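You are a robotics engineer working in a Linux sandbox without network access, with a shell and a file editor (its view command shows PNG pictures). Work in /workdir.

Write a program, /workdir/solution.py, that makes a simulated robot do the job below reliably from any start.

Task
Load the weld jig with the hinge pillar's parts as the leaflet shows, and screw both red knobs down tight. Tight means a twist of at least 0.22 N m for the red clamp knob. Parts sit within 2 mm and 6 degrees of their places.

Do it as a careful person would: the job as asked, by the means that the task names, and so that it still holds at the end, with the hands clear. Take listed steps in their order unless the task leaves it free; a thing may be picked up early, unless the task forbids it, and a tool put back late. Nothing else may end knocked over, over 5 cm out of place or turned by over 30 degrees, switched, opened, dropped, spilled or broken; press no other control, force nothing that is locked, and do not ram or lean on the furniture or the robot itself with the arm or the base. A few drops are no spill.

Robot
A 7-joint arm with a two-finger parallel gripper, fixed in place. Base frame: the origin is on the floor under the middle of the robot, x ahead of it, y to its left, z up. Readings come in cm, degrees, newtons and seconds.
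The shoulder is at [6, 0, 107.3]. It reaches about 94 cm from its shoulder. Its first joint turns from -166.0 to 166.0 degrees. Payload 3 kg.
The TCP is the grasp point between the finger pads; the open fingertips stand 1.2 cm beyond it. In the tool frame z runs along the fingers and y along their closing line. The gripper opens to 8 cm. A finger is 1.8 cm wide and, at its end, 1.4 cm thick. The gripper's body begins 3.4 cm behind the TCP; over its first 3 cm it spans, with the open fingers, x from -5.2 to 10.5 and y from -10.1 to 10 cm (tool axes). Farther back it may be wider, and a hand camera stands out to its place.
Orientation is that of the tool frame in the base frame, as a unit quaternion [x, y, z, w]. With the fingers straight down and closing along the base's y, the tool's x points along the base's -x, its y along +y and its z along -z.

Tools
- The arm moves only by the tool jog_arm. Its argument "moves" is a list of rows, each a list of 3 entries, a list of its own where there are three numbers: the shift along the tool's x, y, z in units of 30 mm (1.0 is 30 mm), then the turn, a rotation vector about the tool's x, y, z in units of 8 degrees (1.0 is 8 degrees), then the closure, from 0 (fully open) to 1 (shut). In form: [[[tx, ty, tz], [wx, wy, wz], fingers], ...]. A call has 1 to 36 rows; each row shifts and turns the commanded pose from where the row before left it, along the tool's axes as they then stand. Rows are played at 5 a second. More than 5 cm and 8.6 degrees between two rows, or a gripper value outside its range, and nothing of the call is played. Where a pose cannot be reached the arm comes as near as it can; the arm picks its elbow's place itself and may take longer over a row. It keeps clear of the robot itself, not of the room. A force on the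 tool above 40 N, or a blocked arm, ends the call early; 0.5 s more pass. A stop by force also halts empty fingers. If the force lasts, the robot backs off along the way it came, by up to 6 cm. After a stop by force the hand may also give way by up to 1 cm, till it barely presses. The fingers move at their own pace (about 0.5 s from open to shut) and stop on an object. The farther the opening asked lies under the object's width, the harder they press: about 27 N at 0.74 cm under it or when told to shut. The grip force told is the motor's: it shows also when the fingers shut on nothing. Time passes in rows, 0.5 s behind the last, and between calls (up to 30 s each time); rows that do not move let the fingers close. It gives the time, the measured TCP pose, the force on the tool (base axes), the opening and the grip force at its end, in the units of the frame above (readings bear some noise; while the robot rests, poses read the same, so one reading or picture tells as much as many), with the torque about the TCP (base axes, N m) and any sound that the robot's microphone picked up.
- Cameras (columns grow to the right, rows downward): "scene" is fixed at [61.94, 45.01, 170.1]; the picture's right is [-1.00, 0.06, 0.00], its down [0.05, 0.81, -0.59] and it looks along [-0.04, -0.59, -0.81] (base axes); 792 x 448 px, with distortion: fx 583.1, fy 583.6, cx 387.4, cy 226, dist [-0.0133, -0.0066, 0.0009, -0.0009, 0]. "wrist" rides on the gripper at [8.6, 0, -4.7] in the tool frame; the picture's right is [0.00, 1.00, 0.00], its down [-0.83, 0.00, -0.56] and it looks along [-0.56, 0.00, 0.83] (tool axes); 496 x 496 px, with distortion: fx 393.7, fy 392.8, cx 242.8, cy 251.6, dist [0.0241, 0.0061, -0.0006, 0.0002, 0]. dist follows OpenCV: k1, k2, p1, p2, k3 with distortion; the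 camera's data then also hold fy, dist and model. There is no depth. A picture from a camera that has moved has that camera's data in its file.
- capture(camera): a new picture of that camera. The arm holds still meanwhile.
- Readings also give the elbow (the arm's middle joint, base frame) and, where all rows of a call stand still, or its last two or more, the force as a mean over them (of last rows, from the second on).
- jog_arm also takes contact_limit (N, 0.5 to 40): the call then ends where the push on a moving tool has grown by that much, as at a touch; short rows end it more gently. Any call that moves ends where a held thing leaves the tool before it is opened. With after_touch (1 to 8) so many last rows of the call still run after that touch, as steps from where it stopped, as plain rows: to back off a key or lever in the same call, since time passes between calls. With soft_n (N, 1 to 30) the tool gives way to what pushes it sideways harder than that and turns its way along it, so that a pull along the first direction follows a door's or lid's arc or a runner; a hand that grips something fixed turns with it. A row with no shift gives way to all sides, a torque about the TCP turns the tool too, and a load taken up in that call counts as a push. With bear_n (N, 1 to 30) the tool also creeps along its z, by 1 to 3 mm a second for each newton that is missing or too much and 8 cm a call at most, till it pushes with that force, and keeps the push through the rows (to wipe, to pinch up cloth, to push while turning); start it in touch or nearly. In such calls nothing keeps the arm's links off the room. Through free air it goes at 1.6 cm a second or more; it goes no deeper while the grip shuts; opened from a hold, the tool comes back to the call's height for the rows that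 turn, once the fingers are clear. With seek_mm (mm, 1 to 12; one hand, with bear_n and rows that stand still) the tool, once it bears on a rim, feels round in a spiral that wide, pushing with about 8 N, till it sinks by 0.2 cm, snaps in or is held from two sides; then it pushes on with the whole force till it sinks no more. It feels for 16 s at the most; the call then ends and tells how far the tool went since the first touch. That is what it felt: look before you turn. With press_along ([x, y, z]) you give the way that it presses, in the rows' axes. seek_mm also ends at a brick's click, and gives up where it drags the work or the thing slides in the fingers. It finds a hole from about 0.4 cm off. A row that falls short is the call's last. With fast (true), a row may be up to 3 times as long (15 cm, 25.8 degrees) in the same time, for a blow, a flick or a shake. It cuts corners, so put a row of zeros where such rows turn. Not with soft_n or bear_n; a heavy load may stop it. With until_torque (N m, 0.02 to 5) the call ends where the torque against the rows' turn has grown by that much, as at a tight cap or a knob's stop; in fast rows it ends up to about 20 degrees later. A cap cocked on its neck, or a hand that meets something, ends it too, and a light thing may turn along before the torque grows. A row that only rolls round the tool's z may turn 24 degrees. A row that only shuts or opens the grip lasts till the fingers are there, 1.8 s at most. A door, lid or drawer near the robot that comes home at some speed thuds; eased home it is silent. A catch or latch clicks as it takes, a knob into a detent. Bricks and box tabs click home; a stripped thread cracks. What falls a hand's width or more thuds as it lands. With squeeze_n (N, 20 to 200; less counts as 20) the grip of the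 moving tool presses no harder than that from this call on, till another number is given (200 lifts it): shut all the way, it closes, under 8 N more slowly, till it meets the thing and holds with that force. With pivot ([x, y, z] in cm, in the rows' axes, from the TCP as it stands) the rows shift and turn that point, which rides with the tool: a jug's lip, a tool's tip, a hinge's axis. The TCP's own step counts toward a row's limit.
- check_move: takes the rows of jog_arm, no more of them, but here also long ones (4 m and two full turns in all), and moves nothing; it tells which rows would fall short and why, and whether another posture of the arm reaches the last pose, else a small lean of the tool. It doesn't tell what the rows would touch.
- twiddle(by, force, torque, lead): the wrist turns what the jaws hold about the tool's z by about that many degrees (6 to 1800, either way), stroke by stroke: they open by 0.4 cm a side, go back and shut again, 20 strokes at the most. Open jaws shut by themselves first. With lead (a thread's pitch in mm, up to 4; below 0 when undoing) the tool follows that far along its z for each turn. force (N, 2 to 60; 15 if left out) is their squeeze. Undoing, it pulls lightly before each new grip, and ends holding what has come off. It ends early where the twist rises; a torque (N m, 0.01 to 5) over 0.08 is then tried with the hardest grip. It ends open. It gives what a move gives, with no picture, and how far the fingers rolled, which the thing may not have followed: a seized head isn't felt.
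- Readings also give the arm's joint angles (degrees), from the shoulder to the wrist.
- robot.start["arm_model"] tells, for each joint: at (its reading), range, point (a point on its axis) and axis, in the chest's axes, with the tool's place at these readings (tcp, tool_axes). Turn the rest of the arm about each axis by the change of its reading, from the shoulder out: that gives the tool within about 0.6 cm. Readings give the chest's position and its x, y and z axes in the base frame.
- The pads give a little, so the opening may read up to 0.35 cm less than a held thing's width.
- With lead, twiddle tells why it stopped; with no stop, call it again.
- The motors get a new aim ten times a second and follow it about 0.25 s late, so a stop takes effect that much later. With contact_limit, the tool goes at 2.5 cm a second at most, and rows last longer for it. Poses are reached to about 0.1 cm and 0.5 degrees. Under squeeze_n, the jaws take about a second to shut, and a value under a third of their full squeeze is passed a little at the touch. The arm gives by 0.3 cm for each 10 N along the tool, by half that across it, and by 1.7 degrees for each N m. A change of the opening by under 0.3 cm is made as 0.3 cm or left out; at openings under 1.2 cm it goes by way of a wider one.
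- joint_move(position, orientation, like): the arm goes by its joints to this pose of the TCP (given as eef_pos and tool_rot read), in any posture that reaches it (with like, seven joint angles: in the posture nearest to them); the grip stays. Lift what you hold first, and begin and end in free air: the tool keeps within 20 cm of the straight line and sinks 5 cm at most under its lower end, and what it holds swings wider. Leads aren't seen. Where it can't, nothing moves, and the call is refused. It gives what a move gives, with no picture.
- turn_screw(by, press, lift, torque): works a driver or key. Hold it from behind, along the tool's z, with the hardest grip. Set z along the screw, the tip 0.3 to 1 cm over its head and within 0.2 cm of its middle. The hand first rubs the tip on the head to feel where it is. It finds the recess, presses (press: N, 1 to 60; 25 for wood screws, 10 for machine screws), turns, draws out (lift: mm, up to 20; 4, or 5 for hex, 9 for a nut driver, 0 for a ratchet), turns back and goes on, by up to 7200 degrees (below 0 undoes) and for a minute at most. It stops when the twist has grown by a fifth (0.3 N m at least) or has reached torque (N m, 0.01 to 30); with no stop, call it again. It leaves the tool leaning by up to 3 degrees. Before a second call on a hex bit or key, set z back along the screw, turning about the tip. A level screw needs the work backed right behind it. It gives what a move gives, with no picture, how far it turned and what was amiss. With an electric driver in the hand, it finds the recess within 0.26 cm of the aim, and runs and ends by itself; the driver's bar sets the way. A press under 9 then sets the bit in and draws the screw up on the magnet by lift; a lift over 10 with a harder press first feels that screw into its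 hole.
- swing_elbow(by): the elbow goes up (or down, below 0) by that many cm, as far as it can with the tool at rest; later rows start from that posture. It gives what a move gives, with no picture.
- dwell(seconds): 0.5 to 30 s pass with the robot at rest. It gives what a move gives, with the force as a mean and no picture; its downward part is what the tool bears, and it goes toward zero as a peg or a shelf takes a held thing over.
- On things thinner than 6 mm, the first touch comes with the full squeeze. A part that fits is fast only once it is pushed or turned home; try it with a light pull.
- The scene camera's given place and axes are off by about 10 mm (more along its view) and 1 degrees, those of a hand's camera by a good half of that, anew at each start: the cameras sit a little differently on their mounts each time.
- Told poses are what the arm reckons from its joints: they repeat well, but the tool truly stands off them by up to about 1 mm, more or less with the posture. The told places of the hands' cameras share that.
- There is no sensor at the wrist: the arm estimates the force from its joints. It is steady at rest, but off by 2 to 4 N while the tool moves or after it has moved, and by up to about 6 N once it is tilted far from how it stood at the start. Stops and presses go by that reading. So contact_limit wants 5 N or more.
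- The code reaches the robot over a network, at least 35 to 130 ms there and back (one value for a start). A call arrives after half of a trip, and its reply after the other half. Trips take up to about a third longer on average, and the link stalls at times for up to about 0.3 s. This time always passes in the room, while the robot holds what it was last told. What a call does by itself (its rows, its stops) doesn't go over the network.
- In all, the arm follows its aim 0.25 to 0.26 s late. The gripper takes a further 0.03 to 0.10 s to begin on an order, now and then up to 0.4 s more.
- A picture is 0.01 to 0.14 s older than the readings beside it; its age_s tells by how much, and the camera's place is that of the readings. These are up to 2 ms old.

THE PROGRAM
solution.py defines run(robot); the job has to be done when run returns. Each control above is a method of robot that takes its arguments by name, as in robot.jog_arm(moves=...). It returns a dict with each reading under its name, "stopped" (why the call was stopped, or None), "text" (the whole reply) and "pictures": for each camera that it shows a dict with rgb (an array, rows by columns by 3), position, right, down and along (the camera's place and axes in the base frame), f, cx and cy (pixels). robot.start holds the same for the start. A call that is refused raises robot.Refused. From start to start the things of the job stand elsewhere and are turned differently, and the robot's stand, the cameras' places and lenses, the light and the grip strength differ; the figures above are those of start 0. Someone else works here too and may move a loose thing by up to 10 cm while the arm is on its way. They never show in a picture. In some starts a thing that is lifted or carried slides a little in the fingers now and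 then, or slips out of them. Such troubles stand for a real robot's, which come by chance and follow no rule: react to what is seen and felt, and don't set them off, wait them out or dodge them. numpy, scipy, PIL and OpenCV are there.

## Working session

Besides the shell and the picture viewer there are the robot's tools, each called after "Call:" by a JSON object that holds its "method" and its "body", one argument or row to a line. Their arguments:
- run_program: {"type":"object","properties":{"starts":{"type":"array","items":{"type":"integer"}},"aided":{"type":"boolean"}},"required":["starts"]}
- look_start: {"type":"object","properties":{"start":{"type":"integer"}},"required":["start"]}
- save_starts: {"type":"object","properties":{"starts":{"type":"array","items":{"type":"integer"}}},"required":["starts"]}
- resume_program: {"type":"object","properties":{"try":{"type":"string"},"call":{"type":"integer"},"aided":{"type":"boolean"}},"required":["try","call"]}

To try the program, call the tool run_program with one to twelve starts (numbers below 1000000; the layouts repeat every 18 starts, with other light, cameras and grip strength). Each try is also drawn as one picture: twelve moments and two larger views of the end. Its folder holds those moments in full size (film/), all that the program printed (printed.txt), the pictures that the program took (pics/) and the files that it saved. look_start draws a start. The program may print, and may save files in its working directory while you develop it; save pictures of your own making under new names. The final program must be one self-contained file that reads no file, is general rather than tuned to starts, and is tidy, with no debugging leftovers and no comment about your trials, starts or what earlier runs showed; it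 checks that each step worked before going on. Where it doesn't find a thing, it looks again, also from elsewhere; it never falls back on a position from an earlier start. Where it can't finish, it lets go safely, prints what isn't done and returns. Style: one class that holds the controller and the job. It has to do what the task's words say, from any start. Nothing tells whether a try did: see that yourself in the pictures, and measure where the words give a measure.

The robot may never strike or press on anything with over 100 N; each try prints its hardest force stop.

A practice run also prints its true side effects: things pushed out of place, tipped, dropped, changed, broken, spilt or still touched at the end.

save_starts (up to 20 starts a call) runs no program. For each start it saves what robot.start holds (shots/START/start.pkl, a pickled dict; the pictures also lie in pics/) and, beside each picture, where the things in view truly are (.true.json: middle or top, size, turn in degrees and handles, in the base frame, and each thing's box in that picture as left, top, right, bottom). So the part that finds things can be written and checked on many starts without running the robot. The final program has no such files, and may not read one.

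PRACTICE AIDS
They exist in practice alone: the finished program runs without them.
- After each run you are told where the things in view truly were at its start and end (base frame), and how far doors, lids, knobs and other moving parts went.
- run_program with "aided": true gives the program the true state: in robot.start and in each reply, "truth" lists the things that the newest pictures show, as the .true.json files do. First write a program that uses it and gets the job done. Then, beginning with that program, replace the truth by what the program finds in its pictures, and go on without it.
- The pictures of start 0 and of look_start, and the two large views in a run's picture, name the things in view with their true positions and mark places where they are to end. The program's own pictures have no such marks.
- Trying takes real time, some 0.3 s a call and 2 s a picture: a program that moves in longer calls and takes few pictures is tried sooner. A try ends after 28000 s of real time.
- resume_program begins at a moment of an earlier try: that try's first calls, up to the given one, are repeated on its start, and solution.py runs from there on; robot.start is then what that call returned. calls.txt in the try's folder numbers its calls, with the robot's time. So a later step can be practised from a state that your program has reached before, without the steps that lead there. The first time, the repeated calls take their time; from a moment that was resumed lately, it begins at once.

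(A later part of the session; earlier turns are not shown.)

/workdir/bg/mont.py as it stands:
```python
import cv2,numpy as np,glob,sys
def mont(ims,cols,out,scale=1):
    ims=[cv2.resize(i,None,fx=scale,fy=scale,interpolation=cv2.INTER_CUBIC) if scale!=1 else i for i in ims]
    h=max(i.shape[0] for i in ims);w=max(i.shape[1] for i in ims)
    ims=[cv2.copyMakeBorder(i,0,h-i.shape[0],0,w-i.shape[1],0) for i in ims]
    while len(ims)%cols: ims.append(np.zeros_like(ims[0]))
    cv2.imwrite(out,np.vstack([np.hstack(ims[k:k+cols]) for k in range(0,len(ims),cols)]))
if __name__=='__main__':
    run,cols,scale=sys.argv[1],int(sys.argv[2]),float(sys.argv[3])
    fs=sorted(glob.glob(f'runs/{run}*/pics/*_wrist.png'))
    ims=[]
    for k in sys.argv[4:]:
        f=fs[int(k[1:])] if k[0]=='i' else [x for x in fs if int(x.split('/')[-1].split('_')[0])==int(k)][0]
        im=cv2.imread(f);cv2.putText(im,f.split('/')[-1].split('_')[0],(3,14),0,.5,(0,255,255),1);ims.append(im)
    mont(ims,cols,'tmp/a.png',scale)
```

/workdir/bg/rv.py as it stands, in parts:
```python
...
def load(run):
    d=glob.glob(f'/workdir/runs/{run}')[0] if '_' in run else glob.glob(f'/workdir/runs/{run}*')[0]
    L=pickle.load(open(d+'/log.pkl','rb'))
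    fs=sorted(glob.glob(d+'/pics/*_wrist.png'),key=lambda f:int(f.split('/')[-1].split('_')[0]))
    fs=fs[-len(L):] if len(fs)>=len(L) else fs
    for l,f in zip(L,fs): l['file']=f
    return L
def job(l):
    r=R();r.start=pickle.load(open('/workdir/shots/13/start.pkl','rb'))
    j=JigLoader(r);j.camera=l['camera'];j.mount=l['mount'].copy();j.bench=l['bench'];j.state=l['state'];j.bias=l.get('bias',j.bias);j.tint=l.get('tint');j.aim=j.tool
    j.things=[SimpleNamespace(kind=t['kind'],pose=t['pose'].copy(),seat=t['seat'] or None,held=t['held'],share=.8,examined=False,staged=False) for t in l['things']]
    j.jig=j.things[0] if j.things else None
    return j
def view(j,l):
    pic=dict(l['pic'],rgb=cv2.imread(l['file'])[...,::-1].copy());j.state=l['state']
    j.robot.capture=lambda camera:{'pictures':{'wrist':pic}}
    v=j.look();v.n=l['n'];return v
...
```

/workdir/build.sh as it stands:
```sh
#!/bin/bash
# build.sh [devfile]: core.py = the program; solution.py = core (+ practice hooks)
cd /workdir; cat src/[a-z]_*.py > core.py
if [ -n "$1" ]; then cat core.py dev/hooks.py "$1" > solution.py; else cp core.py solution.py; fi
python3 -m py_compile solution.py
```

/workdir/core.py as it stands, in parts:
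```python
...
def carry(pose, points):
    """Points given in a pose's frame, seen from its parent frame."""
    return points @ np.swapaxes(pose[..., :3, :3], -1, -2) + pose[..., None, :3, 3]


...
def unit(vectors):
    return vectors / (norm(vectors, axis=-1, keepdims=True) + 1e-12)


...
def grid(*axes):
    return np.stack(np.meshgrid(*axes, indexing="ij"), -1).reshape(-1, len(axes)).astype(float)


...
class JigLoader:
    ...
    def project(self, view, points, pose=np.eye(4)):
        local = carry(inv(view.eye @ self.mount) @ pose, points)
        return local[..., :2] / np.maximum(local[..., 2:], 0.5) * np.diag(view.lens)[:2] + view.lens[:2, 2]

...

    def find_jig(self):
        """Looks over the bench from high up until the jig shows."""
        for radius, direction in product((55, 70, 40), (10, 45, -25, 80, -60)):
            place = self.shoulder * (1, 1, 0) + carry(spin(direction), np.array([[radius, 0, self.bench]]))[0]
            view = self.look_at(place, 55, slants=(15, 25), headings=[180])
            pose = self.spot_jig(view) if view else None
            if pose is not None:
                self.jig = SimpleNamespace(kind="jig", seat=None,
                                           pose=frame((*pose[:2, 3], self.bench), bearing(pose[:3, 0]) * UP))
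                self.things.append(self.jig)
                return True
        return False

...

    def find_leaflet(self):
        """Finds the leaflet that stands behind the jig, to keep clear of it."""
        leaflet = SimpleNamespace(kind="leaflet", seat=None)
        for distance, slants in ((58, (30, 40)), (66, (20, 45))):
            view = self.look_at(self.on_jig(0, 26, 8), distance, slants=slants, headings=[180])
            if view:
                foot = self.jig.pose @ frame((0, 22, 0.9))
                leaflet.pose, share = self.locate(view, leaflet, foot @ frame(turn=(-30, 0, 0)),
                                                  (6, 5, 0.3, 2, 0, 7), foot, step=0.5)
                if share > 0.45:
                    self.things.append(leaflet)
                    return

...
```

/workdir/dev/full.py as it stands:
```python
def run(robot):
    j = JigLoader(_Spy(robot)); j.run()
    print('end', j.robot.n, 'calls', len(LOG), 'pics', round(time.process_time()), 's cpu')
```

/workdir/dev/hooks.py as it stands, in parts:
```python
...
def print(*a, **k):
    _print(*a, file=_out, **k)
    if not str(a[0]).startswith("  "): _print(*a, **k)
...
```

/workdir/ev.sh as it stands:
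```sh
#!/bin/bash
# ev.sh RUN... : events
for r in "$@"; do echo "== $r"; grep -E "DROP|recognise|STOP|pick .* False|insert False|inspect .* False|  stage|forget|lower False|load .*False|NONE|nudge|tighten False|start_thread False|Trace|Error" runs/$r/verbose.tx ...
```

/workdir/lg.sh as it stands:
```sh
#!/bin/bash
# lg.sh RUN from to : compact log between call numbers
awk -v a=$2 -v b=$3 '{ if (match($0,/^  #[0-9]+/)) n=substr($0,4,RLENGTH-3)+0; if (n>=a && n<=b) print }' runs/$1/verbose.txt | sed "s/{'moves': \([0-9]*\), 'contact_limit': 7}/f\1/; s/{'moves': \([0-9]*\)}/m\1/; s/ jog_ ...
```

Call:
{"method": "run_program", "body": {
  "starts": [125,126,127,128,130,131],
  "aided": true
}}

```text
start 125: the program ran to its end; ended at 394 s after 126 calls; force stops 0; side effects: none; picture: runs/026_start125/film.png
truly, at the start (base frame, cm): long pillar channel middle [15.9, 60.8, 75.5], turned 49.0 degrees; black hinge plate middle [68.3, -1.1, 75.1], turned 6.0 degrees; brown bulkhead middle [-4.0, 68.9, 75.3], turned -165.0 degrees; crush tube middle [50.9, 2.3, 76.1], turned -57.0 degrees; yellow clamp bridge middle [40.7, 52.6, 75.3], turned -134.0 degrees; black hinge plate middle [78.8, 38.9, 75.1], turned 95.0 degrees; brown bulkhead middle [10.1, 77.7, 75.3], turned 20.0 degrees; crush tube middle [37.4, 23.2, 76.1], turned -63.0 degrees; yellow clamp bridge middle [56.3, 37.4, 75.3], turned 68.0 degrees; round weld nut middle [16.8, 46.4, 74.6], turned 36.0 degrees; round weld nut middle [27.7, 33.0, 74.6], turned -136.0 degrees; round weld nut middle [38.0, 14.6, 74.6], turned -96.0 degrees; round weld nut middle [32.3, 29.3, 74.6], turned -149.0 degrees; short closing plate middle [55.3, 18.5, 75.3], turned -123.0 degrees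; black saddle bracket middle [77.1, 17.8, 74.8], turned 47.0 degrees; red clamp knob middle [76.0, 28.1, 75.2], turned -169.0 degrees
truly, at the end (base frame, cm): long pillar channel middle [37.2, 40.0, 77.7], turned 135.0 degrees; black hinge plate middle [68.3, -1.1, 75.1], turned 6.0 degrees; brown bulkhead middle [-4.0, 68.9, 75.3], turned -165.0 degrees; crush tube middle [50.9, 2.3, 76.1], turned -57.0 degrees; yellow clamp bridge middle [40.7, 52.6, 75.3], turned -134.0 degrees; black hinge plate middle [78.8, 38.9, 75.1], turned 95.0 degrees; brown bulkhead middle [10.1, 77.7, 75.3], turned 20.0 degrees; crush tube middle [37.4, 23.2, 76.1], turned -63.0 degrees; yellow clamp bridge middle [56.3, 37.4, 75.3], turned 68.0 degrees; round weld nut middle [16.8, 46.4, 74.6], turned 36.0 degrees; round weld nut middle [27.7, 33.0, 74.6], turned -136.0 degrees; round weld nut middle [38.0, 14.6, 74.6], turned -96.0 degrees; round weld nut middle [32.3, 29.3, 74.6], turned -149.0 degrees; short closing plate middle [55.3, 18.5, 75.3], turned -123.0 degrees; black saddle bracket middle [77.1, 17.8, 74.8], turned 47.0 degrees; red clamp knob middle [76.0, 28.1, 75.2], turned -169.0 degrees
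load hinge plate False #125 [64.8s]
Not done: not fitted: hinge plate, nut, bulkhead, tube, closing plate, saddle, bridge, knob.
end 126 calls 34 pics 112 s cpu

start 126: the program ran to its end; ended at 694 s after 299 calls; force stops 0; side effects: none; picture: runs/026_start126/film.png
truly, at the start (base frame, cm): long pillar channel middle [77.4, -5.3, 75.5], turned -45.0 degrees; black hinge plate middle [28.2, -42.1, 75.1], turned -29.0 degrees; brown bulkhead middle [91.8, 7.3, 75.3], turned -161.0 degrees; crush tube middle [42.7, -15.2, 76.1], turned 147.0 degrees; yellow clamp bridge middle [72.6, -28.9, 75.3], turned -64.0 degrees; black hinge plate middle [22.5, -60.0, 75.1], turned -51.0 degrees; brown bulkhead middle [83.9, 4.7, 75.3], turned -140.0 degrees; crush tube middle [36.6, -30.7, 76.1], turned -134.0 degrees; yellow clamp bridge middle [37.8, -50.5, 75.3], turned -161.0 degrees; round weld nut middle [39.2, -22.3, 74.6], turned 42.0 degrees; round weld nut middle [55.4, -4.8, 74.6], turned -27.0 degrees; round weld nut middle [54.8, -11.8, 74.6], turned -133.0 degrees; round weld nut middle [64.7, -5.3, 74.6], turned -152.0 degrees; short closing plate middle [15.0, -48.6, 75.3], turned 51.0 degrees; black saddle bracket middle [31.4, -54.6, 74.8], turned -131.0 degrees; red clamp knob middle [27.1, -31.4, 75.2], turned -173.0 degrees
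truly, at the end (base frame, cm): long pillar channel middle [57.6, -26.6, 77.7], turned 45.0 degrees; black hinge plate middle [65.3, -18.8, 77.5], turned 45.0 degrees; brown bulkhead middle [99.2, 6.3, 75.3], turned -150.0 degrees; crush tube middle [42.7, -15.2, 76.1], turned 147.0 degrees; yellow clamp bridge middle [72.6, -28.9, 75.3], turned -64.0 degrees; black hinge plate middle [49.9, -34.2, 77.5], turned -135.0 degrees; brown bulkhead middle [58.9, -25.3, 77.7], turned 45.0 degrees; crush tube middle [36.6, -30.7, 76.1], turned -134.0 degrees; yellow clamp bridge middle [37.8, -50.5, 75.3], turned -161.0 degrees; round weld nut middle [51.2, -35.1, 77.3], turned 13.0 degrees; round weld nut middle [64.0, -17.9, 77.3], turned -87.0 degrees; round weld nut middle [49.0, -32.9, 77.3], turned -134.0 degrees; round weld nut middle [66.3, -20.2, 77.3], turned -152.0 degrees; short closing plate middle [15.0, -48.6, 75.3], turned 51.0 degrees; black saddle bracket middle [31.4, -54.6, 74.8], turned -131.0 degrees; red clamp knob middle [27.1, -31.4, 75.2], turned -173.0 degrees
load bulkhead False #298 [119.1s]
Not done: not fitted: bulkhead, tube, closing plate, saddle, bridge, knob.
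end 299 calls 92 pics 164 s cpu

start 127: the program ran to its end; ended at 955 s after 418 calls; force stops 0; side effects: none; picture: runs/026_start127/film.png
truly, at the start (base frame, cm): long pillar channel middle [23.7, 52.8, 75.5], turned -121.0 degrees; black hinge plate middle [72.1, -11.2, 75.1], turned -90.0 degrees; brown bulkhead middle [1.3, 63.3, 75.3], turned 172.0 degrees; crush tube middle [47.9, 47.5, 76.1], turned 18.0 degrees; yellow clamp bridge middle [58.6, 40.9, 75.3], turned 10.0 degrees; black hinge plate middle [74.7, 1.2, 75.1], turned -32.0 degrees; brown bulkhead middle [13.7, 63.8, 75.3], turned -75.0 degrees; crush tube middle [36.3, 19.5, 76.1], turned -179.0 degrees; yellow clamp bridge middle [67.7, 31.5, 75.3], turned -155.0 degrees; round weld nut middle [47.1, 8.5, 74.6], turned 83.0 degrees; round weld nut middle [31.9, 23.0, 74.6], turned 70.0 degrees; round weld nut middle [21.9, 33.1, 74.6], turned 15.0 degrees; round weld nut middle [58.6, -3.4, 74.6], turned 3.0 degrees; short closing plate middle [62.9, 10.5, 75.3], turned 61.0 degrees; black saddle bracket middle [82.6, 7.7, 74.8], turned 173.0 degrees; red clamp knob middle [82.1, 26.8, 75.2], turned 37.0 degrees
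truly, at the end (base frame, cm): long pillar channel middle [44.2, 32.9, 77.7], turned -45.0 degrees; black hinge plate middle [36.5, 40.6, 77.5], turned 135.0 degrees; yellow clamp bridge middle [40.1, 37.0, 80.6], turned -45.0 degrees; black hinge plate middle [51.8, 25.2, 77.5], turned -45.0 degrees; crush tube middle [48.3, 28.7, 78.4], turned 127.0 degrees; yellow clamp bridge middle [48.2, 28.8, 80.6], turned 135.0 degrees; round weld nut middle [35.6, 39.3, 77.3], turned 84.0 degrees; round weld nut middle [52.8, 26.5, 77.3], turned 70.0 degrees; round weld nut middle [37.9, 41.5, 77.3], turned 0.0 degrees; round weld nut middle [50.5, 24.2, 77.3], turned 63.0 degrees; short closing plate middle [44.1, 32.9, 80.4], turned 135.0 degrees; black saddle bracket middle [44.1, 32.8, 80.1], turned -45.0 degrees; red clamp knob middle [48.3, 28.8, 83.1], turned 97.0 degrees; red clamp knob middle [40.1, 37.0, 83.1], turned -60.0 degrees; leaflet middle [67.6, 56.7, 87.3], turned -49.0 degrees
The jig is loaded and both knobs are tight.
end 418 calls 101 pics 58 s cpu

start 128: the program ran to its end; ended at 1083 s after 468 calls; force stops 0; side effects: none; picture: runs/026_start128/film.png
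truly, at the start (base frame, cm): long pillar channel middle [17.3, 75.8, 75.5], turned 41.0 degrees; black hinge plate middle [65.0, 8.0, 75.1], turned 13.0 degrees; brown bulkhead middle [-8.1, 74.6, 75.3], turned -136.0 degrees; crush tube middle [48.3, 57.5, 76.1], turned -43.0 degrees; yellow clamp bridge middle [40.7, 61.6, 75.3], turned 159.0 degrees; black hinge plate middle [35.8, 25.4, 75.1], turned -63.0 degrees; brown bulkhead middle [2.9, 80.5, 75.3], turned 85.0 degrees; crush tube middle [9.7, 51.6, 76.1], turned -33.0 degrees; yellow clamp bridge middle [58.8, 41.5, 75.3], turned -162.0 degrees; round weld nut middle [21.9, 66.8, 74.6], turned -77.0 degrees; round weld nut middle [16.1, 52.5, 74.6], turned -95.0 degrees; round weld nut middle [19.0, 40.1, 74.6], turned 23.0 degrees; round weld nut middle [21.8, 44.6, 74.6], turned 76.0 degrees; short closing plate middle [52.1, 21.4, 75.3], turned 42.0 degrees; black saddle bracket middle [66.6, 31.7, 74.8], turned -24.0 degrees; red clamp knob middle [71.4, 23.7, 75.2], turned 92.0 degrees
truly, at the end (base frame, cm): long pillar channel middle [33.6, 50.6, 77.7], turned 135.0 degrees; black hinge plate middle [41.2, 42.9, 77.5], turned -45.0 degrees; yellow clamp bridge middle [37.7, 46.5, 80.6], turned 135.0 degrees; black hinge plate middle [25.9, 58.3, 77.5], turned 135.0 degrees; crush tube middle [29.5, 54.7, 78.4], turned -18.0 degrees; yellow clamp bridge middle [29.4, 54.7, 80.6], turned 135.0 degrees; round weld nut middle [25.0, 56.9, 77.3], turned -166.0 degrees; round weld nut middle [27.2, 59.2, 77.3], turned 9.0 degrees; short closing plate middle [33.6, 50.6, 80.4], turned 135.0 degrees; black saddle bracket middle [33.6, 50.6, 80.1], turned 135.0 degrees; red clamp knob middle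 [37.7, 46.5, 83.1], turned 114.0 degrees; red clamp knob middle [29.5, 54.7, 83.1], turned -122.0 degrees; leaflet middle [55.5, 71.2, 87.3], turned -44.0 degrees
The jig is loaded and both knobs are tight.
end 468 calls 116 pics 96 s cpu

start 130: the program ran to its end; ended at 1008 s after 416 calls; force stops 0; side effects: none; picture: runs/026_start130/film.png
truly, at the start (base frame, cm): long pillar channel middle [61.1, 50.0, 75.5], turned 6.0 degrees; black hinge plate middle [55.7, -29.4, 75.1], turned -74.0 degrees; brown bulkhead middle [48.2, 68.6, 75.3], turned -28.0 degrees; crush tube middle [66.6, 37.3, 76.1], turned 4.0 degrees; yellow clamp bridge middle [66.0, 26.0, 75.3], turned 0.0 degrees; black hinge plate middle [44.3, -27.5, 75.1], turned -147.0 degrees; brown bulkhead middle [57.9, 65.9, 75.3], turned 131.0 degrees; crush tube middle [46.3, 26.9, 76.1], turned -129.0 degrees; yellow clamp bridge middle [58.7, -16.7, 75.3], turned 173.0 degrees; round weld nut middle [38.1, 2.4, 74.6], turned -35.0 degrees; round weld nut middle [65.4, 16.6, 74.6], turned 76.0 degrees; round weld nut middle [41.8, 27.4, 74.6], turned -97.0 degrees; round weld nut middle [52.5, 39.8, 74.6], turned 111.0 degrees; short closing plate middle [39.7, -10.0, 75.3], turned -78.0 degrees; black saddle bracket middle [67.9, -20.7, 74.8], turned 12.0 degrees; red clamp knob middle [75.1, -18.2, 75.2], turned 42.0 degrees
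truly, at the end (base frame, cm): long pillar channel middle [54.5, 17.0, 77.7], turned 90.0 degrees; black hinge plate middle [54.5, 27.9, 77.5], turned 90.0 degrees; yellow clamp bridge middle [54.5, 22.8, 80.6], turned -90.0 degrees; black hinge plate middle [54.5, 6.1, 77.5], turned -90.0 degrees; crush tube middle [54.5, 22.8, 78.4], turned -77.0 degrees; yellow clamp bridge middle [54.6, 11.2, 80.6], turned -90.0 degrees; round weld nut middle [52.9, 27.6, 77.3], turned 46.0 degrees; round weld nut middle [56.1, 27.6, 77.3], turned -112.0 degrees; short closing plate middle [54.5, 17.0, 80.4], turned 90.0 degrees; black saddle bracket middle [54.6, 16.9, 80.1], turned 90.0 degrees; red clamp knob middle [54.5, 22.8, 83.1], turned 60.0 degrees; red clamp knob middle [54.5, 11.2, 83.1], turned 47.0 degrees; leaflet middle [84.6, 9.6, 87.3], turned -85.0 degrees
The jig is loaded and both knobs are tight.
end 416 calls 96 pics 49 s cpu

start 131: the program ran to its end; ended at 918 s after 399 calls; force stops 0; side effects: none; picture: runs/026_start131/film.png
truly, at the start (base frame, cm): long pillar channel middle [16.8, 66.9, 75.5], turned 48.0 degrees; black hinge plate middle [66.6, 6.7, 75.1], turned -43.0 degrees; brown bulkhead middle [-5.0, 70.0, 75.3], turned 27.0 degrees; crush tube middle [18.2, 47.8, 76.1], turned 102.0 degrees; yellow clamp bridge middle [40.5, 60.3, 75.3], turned 48.0 degrees; black hinge plate middle [69.1, 19.2, 75.1], turned -35.0 degrees; brown bulkhead middle [9.1, 81.5, 75.3], turned -100.0 degrees; crush tube middle [61.8, 27.3, 76.1], turned -126.0 degrees; yellow clamp bridge middle [62.4, 34.5, 75.3], turned 138.0 degrees; round weld nut middle [7.4, 49.6, 74.6], turned 16.0 degrees; round weld nut middle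 [29.4, 38.4, 74.6], turned 144.0 degrees; round weld nut middle [23.8, 39.8, 74.6], turned -143.0 degrees; round weld nut middle [37.4, 30.9, 74.6], turned 150.0 degrees; short closing plate middle [50.0, 20.2, 75.3], turned -9.0 degrees; black saddle bracket middle [84.8, 34.1, 74.8], turned -154.0 degrees; red clamp knob middle [67.8, 28.3, 75.2], turned 86.0 degrees
truly, at the end (base frame, cm): long pillar channel middle [37.2, 47.0, 77.7], turned 135.0 degrees; black hinge plate middle [29.4, 54.7, 77.5], turned 135.0 degrees; crush tube middle [33.1, 51.1, 78.4], turned 139.0 degrees; yellow clamp bridge middle [33.0, 51.1, 80.6], turned -45.0 degrees; black hinge plate middle [44.8, 39.4, 77.5], turned -45.0 degrees; yellow clamp bridge middle [41.2, 42.9, 80.6], turned 135.0 degrees; round weld nut middle [30.8, 55.7, 77.3], turned -14.0 degrees; round weld nut middle [43.5, 38.4, 77.3], turned 143.0 degrees; round weld nut middle [28.5, 53.4, 77.3], turned 135.0 degrees; short closing plate middle [37.1, 47.0, 80.4], turned 135.0 degrees; black saddle bracket middle [37.1, 47.0, 80.1], turned -44.0 degrees; red clamp knob middle [41.2, 42.9, 83.1], turned 77.0 degrees; red clamp knob middle [33.0, 51.1, 83.1], turned 143.0 degrees; leaflet middle [55.2, 73.0, 87.3], turned -41.0 degrees
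The jig is loaded and both knobs are tight.
end 399 calls 97 pics 48 s cpu
```

```bash
cd /workdir; ./ev.sh 026_start125 026_start126 026_start127 026_start128 026_start130 026_start131
```

```text
== 026_start125
 rec hinge plate #50 0.27 J [30.1 28.7 1.1] tilt 0 side -116 te [0.19 0.02 0.07] yaw 0.1 tilt 0
 plan hinge plate r 82.3 NONE
 pick hinge plate False #78
 stage hinge plate #78
 plan hinge plate r 82.3 NONE
 pick hinge plate False #84
 stage hinge plate #84
 plan hinge plate r 82.3 NONE
 pick hinge plate False #91
 stage hinge plate #91
 plan hinge plate r 82.3 NONE
 pick hinge plate False #98
 stage hinge plate #98
 plan hinge plate r 82.3 NONE
 pick hinge plate False #105
 stage hinge plate #105
 plan hinge plate r 82.3 NONE
 pick hinge plate False #112
 stage hinge plate #112
 plan hinge plate r 82.3 NONE
 pick hinge plate False #119
 stage hinge plate #119
 plan hinge plate r 82.3 NONE
 pick hinge plate False #125
 stage hinge plate #125
load hinge plate False #125
== 026_start126
 forget hinge plate #61 at [ 28.1 -41.9 74. ]
 pick hinge plate False #61
 rec hinge plate #68 0.41 J [31.8 -9.7 1.1] tilt 0 side 41 te [-0.11 -0.07 -0.02] yaw -0.0 tilt 0
 plan bulkhead r 86.3 NONE
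 forget bulkhead #221 at [92. 7.5 74. ]
 pick bulkhead False #221
 stage bulkhead #221
 rec bulkhead #229 0.23 J [-52.6 6.1 1.3] tilt 87 side 0 te [ 0.02 -0.14 -0.03] yaw 6.9 tilt 0
 rec bulkhead #236 0.37 J [-52.6 6.1 1.3] tilt 0 side 87 te [ 0.03 -0.16 -0.02] yaw -0.3 tilt 0
 plan bulkhead r 93.5 NONE
 plan bulkhead r 93.5 NONE
 nudge bulkhead NONE
 forget bulkhead #238 at [99.3 6.5 74. ]
 stage bulkhead #238
 rec bulkhead #246 0.32 J [-52.6 6.1 1.3] tilt 0 side 18 te [ 0.01 -0.16 -0.02] yaw -0.2 tilt 0
 plan bulkhead r 93.6 NONE
 plan bulkhead r 93.6 NONE
 nudge bulkhead NONE
 forget bulkhead #248 at [99.3 6.5 74. ]
 stage bulkhead #248
 rec bulkhead #256 0.31 J [-52.6 6.1 1.3] tilt 0 side 15 te [ 0.03 -0.17 -0.02] yaw -0.2 tilt 0
 plan bulkhead r 93.5 NONE
 plan bulkhead r 93.5 NONE
 nudge bulkhead NONE
 forget bulkhead #258 at [99.3 6.5 74. ]
 stage bulkhead #258
 rec bulkhead #266 0.31 J [-52.6 6.1 1.3] tilt 0 side -15 te [ 0.01 -0.15 -0.02] yaw -0.2 tilt 0
 plan bulkhead r 93.5 NONE
 plan bulkhead r 93.5 NONE
 nudge bulkhead NONE
 forget bulkhead #268 at [99.3 6.5 74. ]
 stage bulkhead #268
 rec bulkhead #276 0.31 J [-52.6 6.1 1.3] tilt 0 side -11 te [ 0.01 -0.16 -0.02] yaw -0.2 tilt 0
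 plan bulkhead r 93.5 NONE
 plan bulkhead r 93.5 NONE
 nudge bulkhead NONE
 forget bulkhead #278 at [99.3 6.5 74. ]
 stage bulkhead #278
 rec bulkhead #286 0.31 J [-52.6 6.1 1.3] tilt 0 side 62 te [ 0.03 -0.14 -0.02] yaw -0.2 tilt 0
 plan bulkhead r 93.5 NONE
 plan bulkhead r 93.5 NONE
 nudge bulkhead NONE
 forget bulkhead #288 at [99.3 6.5 74. ]
 stage bulkhead #288
 rec bulkhead #296 0.30 J [-52.6 6.1 1.3] tilt 0 side 45 te [ 0.04 -0.15 -0.02] yaw -0.2 tilt 0
 plan bulkhead r 93.5 NONE
 plan bulkhead r 93.5 NONE
 nudge bulkhead NONE
 forget bulkhead #298 at [99.3 6.5 74. ]
 stage bulkhead #298
load bulkhead False #298
== 026_start127
 STOP #286 row 5: the held thing left the tool
 forget saddle #289 at [82.6 7.7 76.1]
 pick saddle False #289
 rec saddle #296 0.32 J [44.9 9.4 0.8] tilt 0 side -38 te [-0.07 0.01 -0.01] yaw 0.5 tilt 0
== 026_start128
 plan bulkhead r 80.4 NONE
 stage bulkhead #195
 STOP #225 row 18: the held thing left the tool
 insert False #225
 forget bulkhead #228 at [15.4 56.4 79.8]
 rec bulkhead #235 0.34 J [-23.5 -11.2 1.3] tilt 90 side -0 te [ 0.08 -0.08 -0.09] yaw 23.4 tilt 90
 rec bulkhead #241 0.49 J [-23.5 -11.2 1.3] tilt 90 side -0 te [ 0.09 -0.06 -0.09] yaw 1.9 tilt 90
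 forget bulkhead #260 at [ 1. 68. 74.8]
 stage bulkhead #260
 rec bulkhead #267 0.50 J [-35. -11. 1.3] tilt 0 side -166 te [ 0.1 -0.04 -0.04] yaw 0.3 tilt 0
== 026_start130
 pick knob False #375
 pick knob False #379
 pick knob False #383
== 026_start131
```

```bash
cd /workdir; ./lg.sh 026_start125 66 86 230; echo; ./lg.sh 026_start130 370 390 230; echo; ./lg.sh 026_start126 212 222 230
```

```text
 #66 {'moves': 8, 'contact_limit': 8} [37.13, 39.92, 79.15] F[-3.6, 2.9, -4.9] gap 4.6 0.2 
 felt True [ 0. 0. -0.01 0.13 -0.11 -0.06]
 #67 look ['measure_hold', 'lower']
 channel 0.64 moved [ 0.02 -0.01 -0.01 0.16 0.2 0.22] J [-0. 0.02 2.37 0.35 -0.03 -0.11] te [ 0.16 -0.01 0.03] yaw 0.1 tilt 1
 lower True #67 channel
 insert True #67
 #68 m1 [37.16, 39.85, 79.35] F[0.8, 1.6, 1.0] gap 3.37 0.1 
 #69 m5 [37.15, 39.87, 82.37] F[-0.2, 1.1, -0.3] gap 3.37 0.1 
 #70 m2 [37.08, 39.81, 86.28] F[-0.3, 1.6, 0.8] gap 3.37 0.0 
 #71 look ['inspect', 'g']
 channel 0.87 moved [ 0. -0.01 0.06 -0.14 0.05 0.01] J [ 0.01 -0.01 2.26 -0.13 -0.06 0.01] te [0.16 0.1 0.03] yaw 0.0 tilt 0
 inspect channel True #71
 load channel True #71
 plan hinge plate r 82.3 NONE
 #72 m14 [13.9, 61.16, 103.37] F[1.8, 0.0, 1.3] gap 3.37 0.1 
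 travel True #72 
 #73 look ['look_at', 'free_spot']
 plan hinge plate r 82.3 cost 3.61 w 0.3 tcp [2.95 2. 2.5 ] pick [153. 16. -6.] put [139. 5. -5.] tilt 0->0
 #74 m1 [13.91, 61.16, 103.38] F[1.9, 0.0, 1.3] gap 2.27 0.0 
 #75 m36 [73.02, 41.28, 119.54] F[1.3, 0.7, 0.2] gap 2.27 0.1 ['out of reach, approached as far as the arm can: row 35 (row 35: the arm is stretched; short by 2.7 cm and 4.0 degrees)']
 #76 m9 [74.88, 40.3, 82.22] F[0.8, 1.7, 0.3] gap 2.27 0.0 
 #77 m23 [73.45, 39.13, 120.81] F[0.1, 0.3, 0.9] gap 2.27 0.1 ['out of reach, approached as far as the arm can: row 13 (row 13: the arm is stretched; short by 1.6 cm and 1.0 degrees)']
 #78 m16 [73.52, 38.97, 120.83] F[0.4, 1.1, 1.1] gap 2.27 0.0 ['out of reach, approached as far as the arm can: row 6 (row 6: the arm is stretched; short by 1.8 cm and 0.0 degrees)']
 travel False #78 
 pick hinge plate False #78
 stage hinge plate #78
 plan hinge plate r 82.3 NONE
 #79 m23 [12.72, 60.7, 103.4] F[0.2, 0.4, 1.7] gap 2.27 0.0 
 travel True #79 
 #80 look ['look_at', 'free_spot']
 plan hinge plate r 82.3 cost 3.75 w 0.3 tcp [2.95 0.5 2.35] pick [153. 16. -14.] put [185. -0. 0.] tilt 0->15
 #81 m1 [12.72, 60.69, 103.4] F[0.2, 0.5, 1.5] gap 2.27 0.1 
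 #82 m36 [74.77, 41.01, 121.35] F[1.7, 2.1, 1.1] gap 2.27 0.1 ['out of reach, approached as far as the arm can: row 26 (row 26: the arm is stretched; short by 0.6 cm and 0.0 degrees)']
 #83 m19 [75.74, 39.92, 121.34] F[0.8, 1.5, 0.1] gap 2.27 0.2 ['out of reach, approached as far as the arm can: row 10 (row 10: the arm is stretched; short by 1.4 cm and 0.0 degrees)']
 #84 m19 [75.81, 39.8, 121.37] F[1.3, 1.9, 0.0] gap 2.27 0.0 ['out of reach, approached as far as the arm can: row 10 (row 10: the arm is stretched; short by 1.4 cm and 0.0 degrees)']
 travel False #84 
 pick hinge plate False #84
 stage hinge plate #84
 plan hinge plate r 82.3 NONE
 #85 m23 [12.57, 60.51, 103.64] F[1.2, 1.5, 0.7] gap 2.27 0.1 
 travel True #85 
 #86 look ['look_at', 'free_spot']
 plan hinge plate r 82.3 cost 3.90 w 0.3 tcp [2.95 1.5 2.35] pick [334. 16. -6.] put [188. -7. 0.] tilt 0->0

 #370 m7 [54.51, 11.24, 88.96] F[-2.6, 0.2, -0.9] gap 5.09 0.1 
 tighten True #370 
 #371 look ['inspect', 'g']
 knob 0.75 moved [ 0.02 0.01 -0. 0.03 0.2 -0. ] J [ 5.79 0.02 7.9 -0.2 0.03 -0. ] te [ 20.56 -29.34 -7.86] yaw -48.1 tilt 0
 inspect knob True #371
 plan knob r 71.6 cost 0.87 w 3.4 tcp [0. 0. 1.95] pick [270. 0. -0.] put [185. 0. -0.] tilt 0->0
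 #372 m1 [54.52, 11.24, 88.96] F[-2.5, 0.2, -0.7] gap 4.61 0.1 
 #373 m27 [74.51, -17.47, 123.32] F[-2.6, -0.2, -0.1] gap 4.61 0.1 ['out of reach, approached as far as the arm can: row 18 (row 18: the arm is stretched; short by 1.0 cm and 2.0 degrees)']
 #374 m16 [74.41, -17.88, 123.29] F[-2.0, 1.5, -0.1] gap 4.61 0.0 ['out of reach, approached as far as the arm can: row 7 (row 7: the arm is stretched; short by 0.9 cm and 0.0 degrees)']
 #375 m16 [74.37, -17.89, 123.43] F[-1.8, -0.4, 0.2] gap 4.61 0.0 ['out of reach, approached as far as the arm can: row 7 (row 7: the arm is stretched; short by 0.8 cm and 0.0 degrees)']
 travel False #375 
 pick knob False #375
 plan knob r 71.6 cost 0.89 w 3.4 tcp [ 0. -0. 2.1] pick [270. 0. -0.] put [185. 0. -0.] tilt 0->0
 #376 m1 [74.37, -17.88, 123.4] F[-1.7, -0.5, -0.2] gap 4.61 0.0 
 #377 m16 [74.42, -17.87, 123.28] F[-1.7, 1.3, -0.2] gap 4.61 0.1 ['out of reach, approached as far as the arm can: row 7 (row 7: the arm is stretched; short by 0.8 cm and 0.0 degrees)']
 #378 m16 [74.29, -17.86, 123.46] F[-2.4, -1.9, -0.9] gap 4.61 0.1 ['out of reach, approached as far as the arm can: row 7 (row 7: the arm is stretched; short by 0.9 cm and 0.0 degrees)']
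 #379 m16 [74.39, -17.89, 123.21] F[-0.5, -0.2, 0.4] gap 4.61 0.1 ['out of reach, approached as far as the arm can: row 7 (row 7: the arm is stretched; short by 0.9 cm and 0.0 degrees)']
 travel False #379 
 pick knob False #379
 plan knob r 71.6 cost 0.93 w 3.4 tcp [0. 0. 1.95] pick [270. 0. -0.] put [185. 0. -0.] tilt 0->0
 #380 m1 [74.38, -17.9, 123.19] F[-0.5, -0.2, 0.3] gap 4.61 0.1 
 #381 m16 [74.42, -17.94, 123.34] F[-1.5, 0.2, -0.3] gap 4.61 0.1 ['out of reach, approached as far as the arm can: row 7 (row 7: the arm is stretched; short by 0.8 cm and 0.0 degrees)']
 #382 m16 [74.44, -17.98, 123.33] F[-1.6, 0.5, -0.3] gap 4.61 0.1 ['out of reach, approached as far as the arm can: row 7 (row 7: the arm is stretched; short by 0.8 cm and 0.0 degrees)']
 #383 m16 [74.52, -17.9, 123.25] F[0.4, 0.6, -2.0] gap 4.61 0.0 ['out of reach, approached as far as the arm can: row 7 (row 7: the arm is stretched; short by 0.8 cm and 0.0 degrees)']
 travel False #383 
 pick knob False #383
 plan knob r 71.6 cost 1.17 w 3.4 tcp [-0.4 -0. 1.8] pick [180. 0. -0.] put [185. 0. -0.] tilt 0->0
 #384 m1 [74.46, -17.89, 123.28] F[0.2, 0.5, -1.7] gap 4.61 0.1 
 #385 m21 [75.57, -18.22, 83.99] F[-1.7, -1.2, 1.5] gap 4.61 0.0 
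 travel True #385 
 #386 look ['pick', 'g']
 knob 0.80 moved [-0.1 -0.01 -0. 0. 0. -0.01] J [ 35.21 20.57 0. -0. -0. -105.08] te [-0.02 0.05 0.04] yaw 57.0 tilt 0
 #387 m3 [75.48, -18.24, 79.69] F[-1.0, -0.4, 0.9] gap 4.61 0.1 
 #388 f8 [75.46, -18.31, 76.89] F[-2.1, -2.0, -0.4] gap 4.61 0.0 ROW 8: touch
 #389 f1 [75.54, -18.12, 76.62] F[-3.4, -0.5, 0.9] gap 4.61 0.1 
 felt True [ 0.02 0.14 -0.05 0.18 -0.37 0.16]
 #390 f4 [75.49, -18.27, 75.77] F[-2.9, -0.4, -0.2] gap 4.61 0.0 
 felt True [ 0.03 -0.01 0. 0.68 -0.09 0.05]

 #212 m1 [74.3, 2.3, 103.67] F[-0.6, 2.8, 1.0] gap 7.96 0.1 
 #213 m18 [88.97, 6.4, 83.58] F[0.7, 2.5, -0.1] gap 7.96 0.1 
 travel True #213 
 #214 look ['pick', 'g']
 bulkhead 0.94 moved [ 0.03 -0.02 0. 0. 0. -0.19] J [-48.2 0.3 0. -0. 0. -25.89] te [-0.04 -0.1 -0.02] yaw -0.1 tilt 0
 #215 m3 [90.48, 6.89, 79.83] F[0.7, 1.6, 3.0] gap 7.96 0.0 
 #216 f8 [90.5, 6.92, 76.69] F[0.0, 1.1, 2.6] gap 7.96 0.0 
 felt True [-0. 0.08 -0.01 -0.21 0.12 0.01]
 #217 f4 [90.52, 6.89, 75.87] F[-0.2, 1.7, 2.3] gap 7.96 0.1 
 felt True [-0. 0.04 0.01 -0.28 -0.01 0.13]
 #218 m1 [90.51, 6.89, 75.84] F[-0.7, 1.5, 2.2] gap 0.0 17.4 
 #219 m1 [90.51, 6.89, 75.85] F[-0.6, 1.4, 2.2] gap 7.5 0.1 
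 #220 m5 [90.51, 6.9, 78.78] F[0.5, 0.8, -1.2] gap 7.5 0.0 
 #221 m2 [89.81, 6.57, 82.65] F[-0.3, 1.8, 0.4] gap 7.5 0.0 
 forget bulkhead #221 at [92. 7.5 74. ]
 pick bulkhead False #221
 stage bulkhead #221
 #222 m1 [89.82, 6.58, 82.66] F[-0.5, 1.7, 0.2] gap 8.0 0.2 
```

```bash
cd /workdir; ./lg.sh 026_start126 207 212 230 | grep plan; ./lg.sh 026_start126 55 62 200; ls runs/026_start126 runs/026_start126/film; grep -n -E '^(21[5-9]|22[01])' runs/026_start126/calls.txt | cut -c1-200; python3 rv.py 026_start126 3 1 214 224 229 >/dev/null; cp tmp/a.png tmp/b.png; python3 rv.py 026_start125 3 1 45 48 50 > /dev/null; python3 -c "
import cv2,numpy as np
a=cv2.imread('tmp/a.png');b=cv2.imread('tmp/b.png');w=max(a.shape[1],b.shape[1])
f=lambda x:np.pad(x,((0,0),(0,w-x.shape[1]),(0,0)))
cv2.imwrite('tmp/a.png',np.vstack([f(b),f(a)]))"; grep -E ' look ' runs/026_start125/verbose.txt | sed -n 14,22p | tr '\n' ' '; grep -E ' look ' runs/026_start126/verbose.txt | grep -E '#2[123]' | tr '\n' ' '
```

```text
 plan bulkhead r 86.3 NONE
 plan bulkhead r 86.3 cost 3.23 w 6.8 tcp [ 1.5 -0. 1.9] pick [195. 7. -21.] put [178. 0. -7.] tilt 0->15
 #55 m5 [57.62, -26.56, 82.2] F[-1.1, 2.2, -0.4] gap 3.42 0.1 
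 #56 m2 [57.63, -26.54, 86.19] F[1.6, 0.9, 0.1] gap 3.42 0.1 
 #57 look ['inspect', 'g']
 channel 0.90 moved [-0.02 -0.05 0.05 0.07 -0.01 0.07] J [ 0.05 0.02 2.25 -0.04 0.05 0.07] te [-0.06 -0.14 -0.04] yaw -0.1 tilt 0
 inspect channel True #57
 load channel True #57
 plan hinge plate r 47.4 cost 2.04 w 0.3 tcp [ 2.95 -2. 2.05] pick [123. 13. -7.] put [151. 11. 11.] tilt 0->0
 #58 m1 [57.65, -26.55, 86.18] F[1.7, 1.0, -0.1] gap 1.52 0.0 
 #59 m36 [29.16, -46.15, 83.97] F[2.9, 1.0, 0.9] gap 1.52 0.0 
 #60 m1 [29.18, -46.12, 83.85] F[1.6, 0.6, 1.3] gap 1.52 0.1 
 travel True #60 
 #61 look ['pick', 'g']
 hinge plate 0.65 moved [-0.01 0.03 0. 0. 0. 0.8 ] J [ 31.92 -9.99 -0. -0. 0. 106.79] te [-0.07 -0.06 -0.02] yaw -0.8 tilt 0
 forget hinge plate #61 at [ 28.1 -41.9 74. ]
 pick hinge plate False #61
 #62 m1 [29.18, -46.13, 83.87] F[1.6, 0.7, 1.3] gap 8.0 0.1 
runs/026_start126:
calls.txt
film
film.png
log.pkl
pics
printed.txt
solution.py
verbose.txt

runs/026_start126/film:
00_0s.png
01_27s.png
02_57s.png
03_87s.png
04_112s.png
05_164s.png
06_218s.png
07_273s.png
08_340s.png
09_439s.png
10_555s.png
11_694s.png
215:215 387.3 s jog_arm
216:216 389.7 s jog_arm
217:217 391.1 s jog_arm
218:218 392.4 s jog_arm
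219:219 393.6 s jog_arm
220:220 395.2 s jog_arm
221:221 396.5 s jog_arm
  #35 look ['look_at', 'survey']   #37 look ['look_at', 'leads']   #39 look ['look_at', 'leads']   #41 look ['look_at', 'leads']   #43 look ['look_at', 'leads']   #46 look ['look_at', 'examine']   #48 look ['look_at', 'examine']   #50 look ['look_at', 'examine']   #53 look ['pick', 'g']   #211 look ['look_at', 'free_spot']   #214 look ['pick', 'g']   #224 look ['look_at', 'examine']   #227 look ['look_at', 'examine']   #229 look ['look_at', 'examine']   #231 look ['look_at', 'examine']   #234 look ['look_at', 'examine']   #236 look ['look_at', 'examine']   #238 look ['look_at', 'free_spot'] 
```

View /workdir/tmp/a.png

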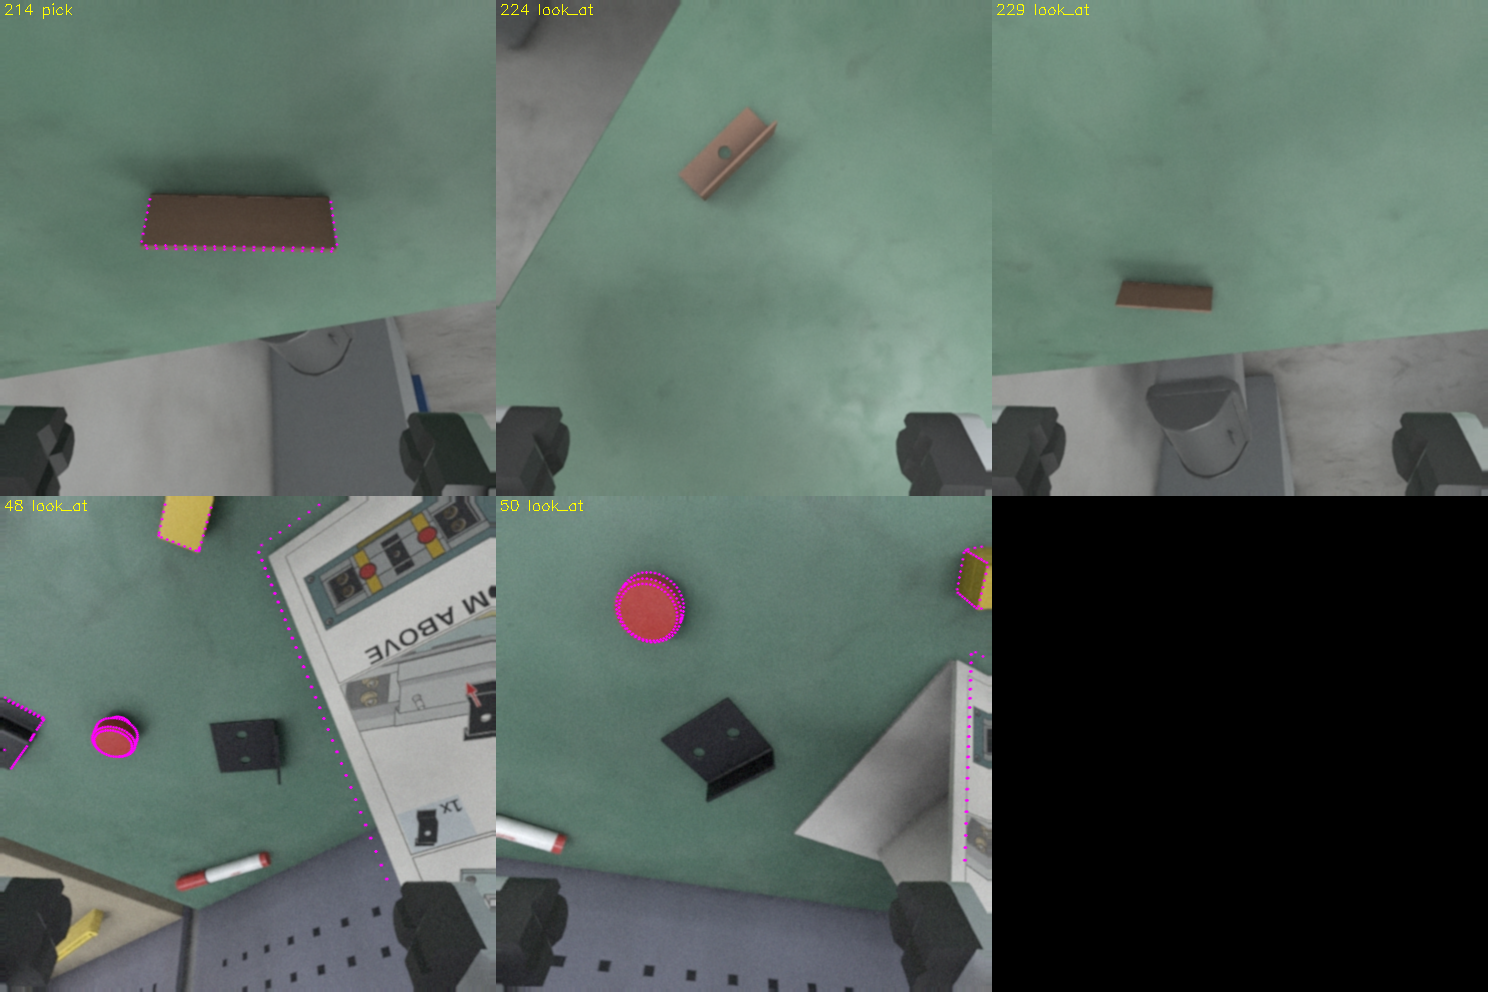

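```bash
cd /workdir; cat > solution.py <<'EOF'
def show(tag, out):
    t = out.get('truth') or []
    print(tag, out.get('eef_pos'), out.get('finger_gap'), [(x['centre'], x['yaw']) for x in t if 'bulkhead' in x['name']])
def run(robot):
    show('start', robot.start)
    show('cap', robot.capture(camera='wrist'))
    show('cap', robot.capture(camera='scene'))
    show('close', robot.jog_arm(moves=[[[0, 0, 0], [0, 0, 0], 1]]))
    show('cap', robot.capture(camera='wrist'))
    show('cap', robot.capture(camera='scene'))
EOF
```

```text
(no output)
```

Call:
{"method": "resume_program", "body": {
  "try": "026_start126",
  "call": 217,
  "aided": true
}}

```text
start 126: the program ran to its end; ended at 393 s after 5 calls; force stops 0; side effects: none; picture: runs/027_start126/film.png
truly, at the start (base frame, cm): long pillar channel middle [77.4, -5.3, 75.5], turned -45.0 degrees; black hinge plate middle [28.2, -42.1, 75.1], turned -29.0 degrees; brown bulkhead middle [91.8, 7.3, 75.3], turned -161.0 degrees; crush tube middle [42.7, -15.2, 76.1], turned 147.0 degrees; yellow clamp bridge middle [72.6, -28.9, 75.3], turned -64.0 degrees; black hinge plate middle [22.5, -60.0, 75.1], turned -51.0 degrees; brown bulkhead middle [83.9, 4.7, 75.3], turned -140.0 degrees; crush tube middle [36.6, -30.7, 76.1], turned -134.0 degrees; yellow clamp bridge middle [37.8, -50.5, 75.3], turned -161.0 degrees; round weld nut middle [39.2, -22.3, 74.6], turned 42.0 degrees; round weld nut middle [55.4, -4.8, 74.6], turned -27.0 degrees; round weld nut middle [54.8, -11.8, 74.6], turned -133.0 degrees; round weld nut middle [64.7, -5.3, 74.6], turned -152.0 degrees; short closing plate middle [15.0, -48.6, 75.3], turned 51.0 degrees; black saddle bracket middle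 [31.4, -54.6, 74.8], turned -131.0 degrees; red clamp knob middle [27.1, -31.4, 75.2], turned -173.0 degrees
truly, at the end (base frame, cm): long pillar channel middle [57.6, -26.6, 77.7], turned 45.0 degrees; brown bulkhead middle [99.2, 6.3, 75.3], turned -150.0 degrees; crush tube middle [42.7, -15.2, 76.1], turned 147.0 degrees; yellow clamp bridge middle [72.6, -28.9, 75.3], turned -64.0 degrees; crush tube middle [36.6, -30.7, 76.1], turned -134.0 degrees; red clamp knob middle [27.1, -31.4, 75.2], turned -173.0 degrees; spring clamp middle [117.9, -23.7, 75.3], turned -115.0 degrees
start [90.53, 6.88, 75.86] 7.96 [([99.2, 6.3, 75.3], -150.0), ([58.9, -25.3, 77.7], 45.0)]
cap None None [([99.2, 6.3, 75.3], -150.0), ([58.9, -25.3, 77.7], 45.0)]
cap None None [([99.2, 6.3, 75.3], -150.0)]
close [90.52, 6.88, 75.83] 0.0 [([99.2, 6.3, 75.3], -150.0)]
cap None None [([99.2, 6.3, 75.3], -150.0)]
cap None None [([99.2, 6.3, 75.3], -150.0)]
```

```bash
cd /workdir; ./build.sh dev/full.py; cat > t_map.py <<'EOF'
from rv import *
import os
# top-down mosaic of the bench in the jig's frame from wide pictures
ims=[]
for run in sys.argv[1:]:
    L=load(run); j0=job(L[-1]); G=grid(np.arange(-30,55,0.25)[::-1],np.arange(-75,75,0.25)); P=carry(j0.jig.pose,np.c_[G[:,1],G[:,0],0*G[:,0]])
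    acc=np.zeros((len(P),3));best=np.zeros(len(P))
    for l in L:
        if l['tag'][1] not in('survey','leads','find_leaflet','find_jig','examine'): continue
        j=job(l); j.mount=j0.mount; v=view(j,l); px=j.project(v,P)
        ok=(px>3).all(1)&(px[:,0]<492)&(px[:,1]<392)
        d=unit(P-v.eye[:3,3]); w=ok*(-d[:,2])*(carry(inv(v.eye),P)[:,2]>1)
        i=w>best; q=np.rint(px[i]).astype(int); acc[i]=v.image[q[:,1],q[:,0]]; best[i]=w[i]
    im=np.clip(acc,0,255).reshape(340,600,3)[...,::-1].astype('u1').copy()
    f=lambda x,y:(int((x+75)*4),int((55-y)*4))
    cv2.rectangle(im,f(-58,-20.5),f(58,30.5),(0,255,255),1)
    for t in j0.things:
        if t.kind=='leaflet':
            q=carry(inv(j0.jig.pose)@t.pose,np.array([[-21,0,0],[21,0,0],[21,0,29.7],[-21,0,29.7]]))
            cv2.polylines(im,[np.array([f(*p[:2]) for p in q])],True,(255,0,255),1)
    cv2.putText(im,run,(3,14),0,.5,(0,255,255),1); ims.append(im)
mont(ims,2,'/workdir/tmp/a.png')
EOF
python3 t_map.py 026_start125 026_start126 026_start130 022_start122 026_start128 020_start114
```

```text
(no output)
```

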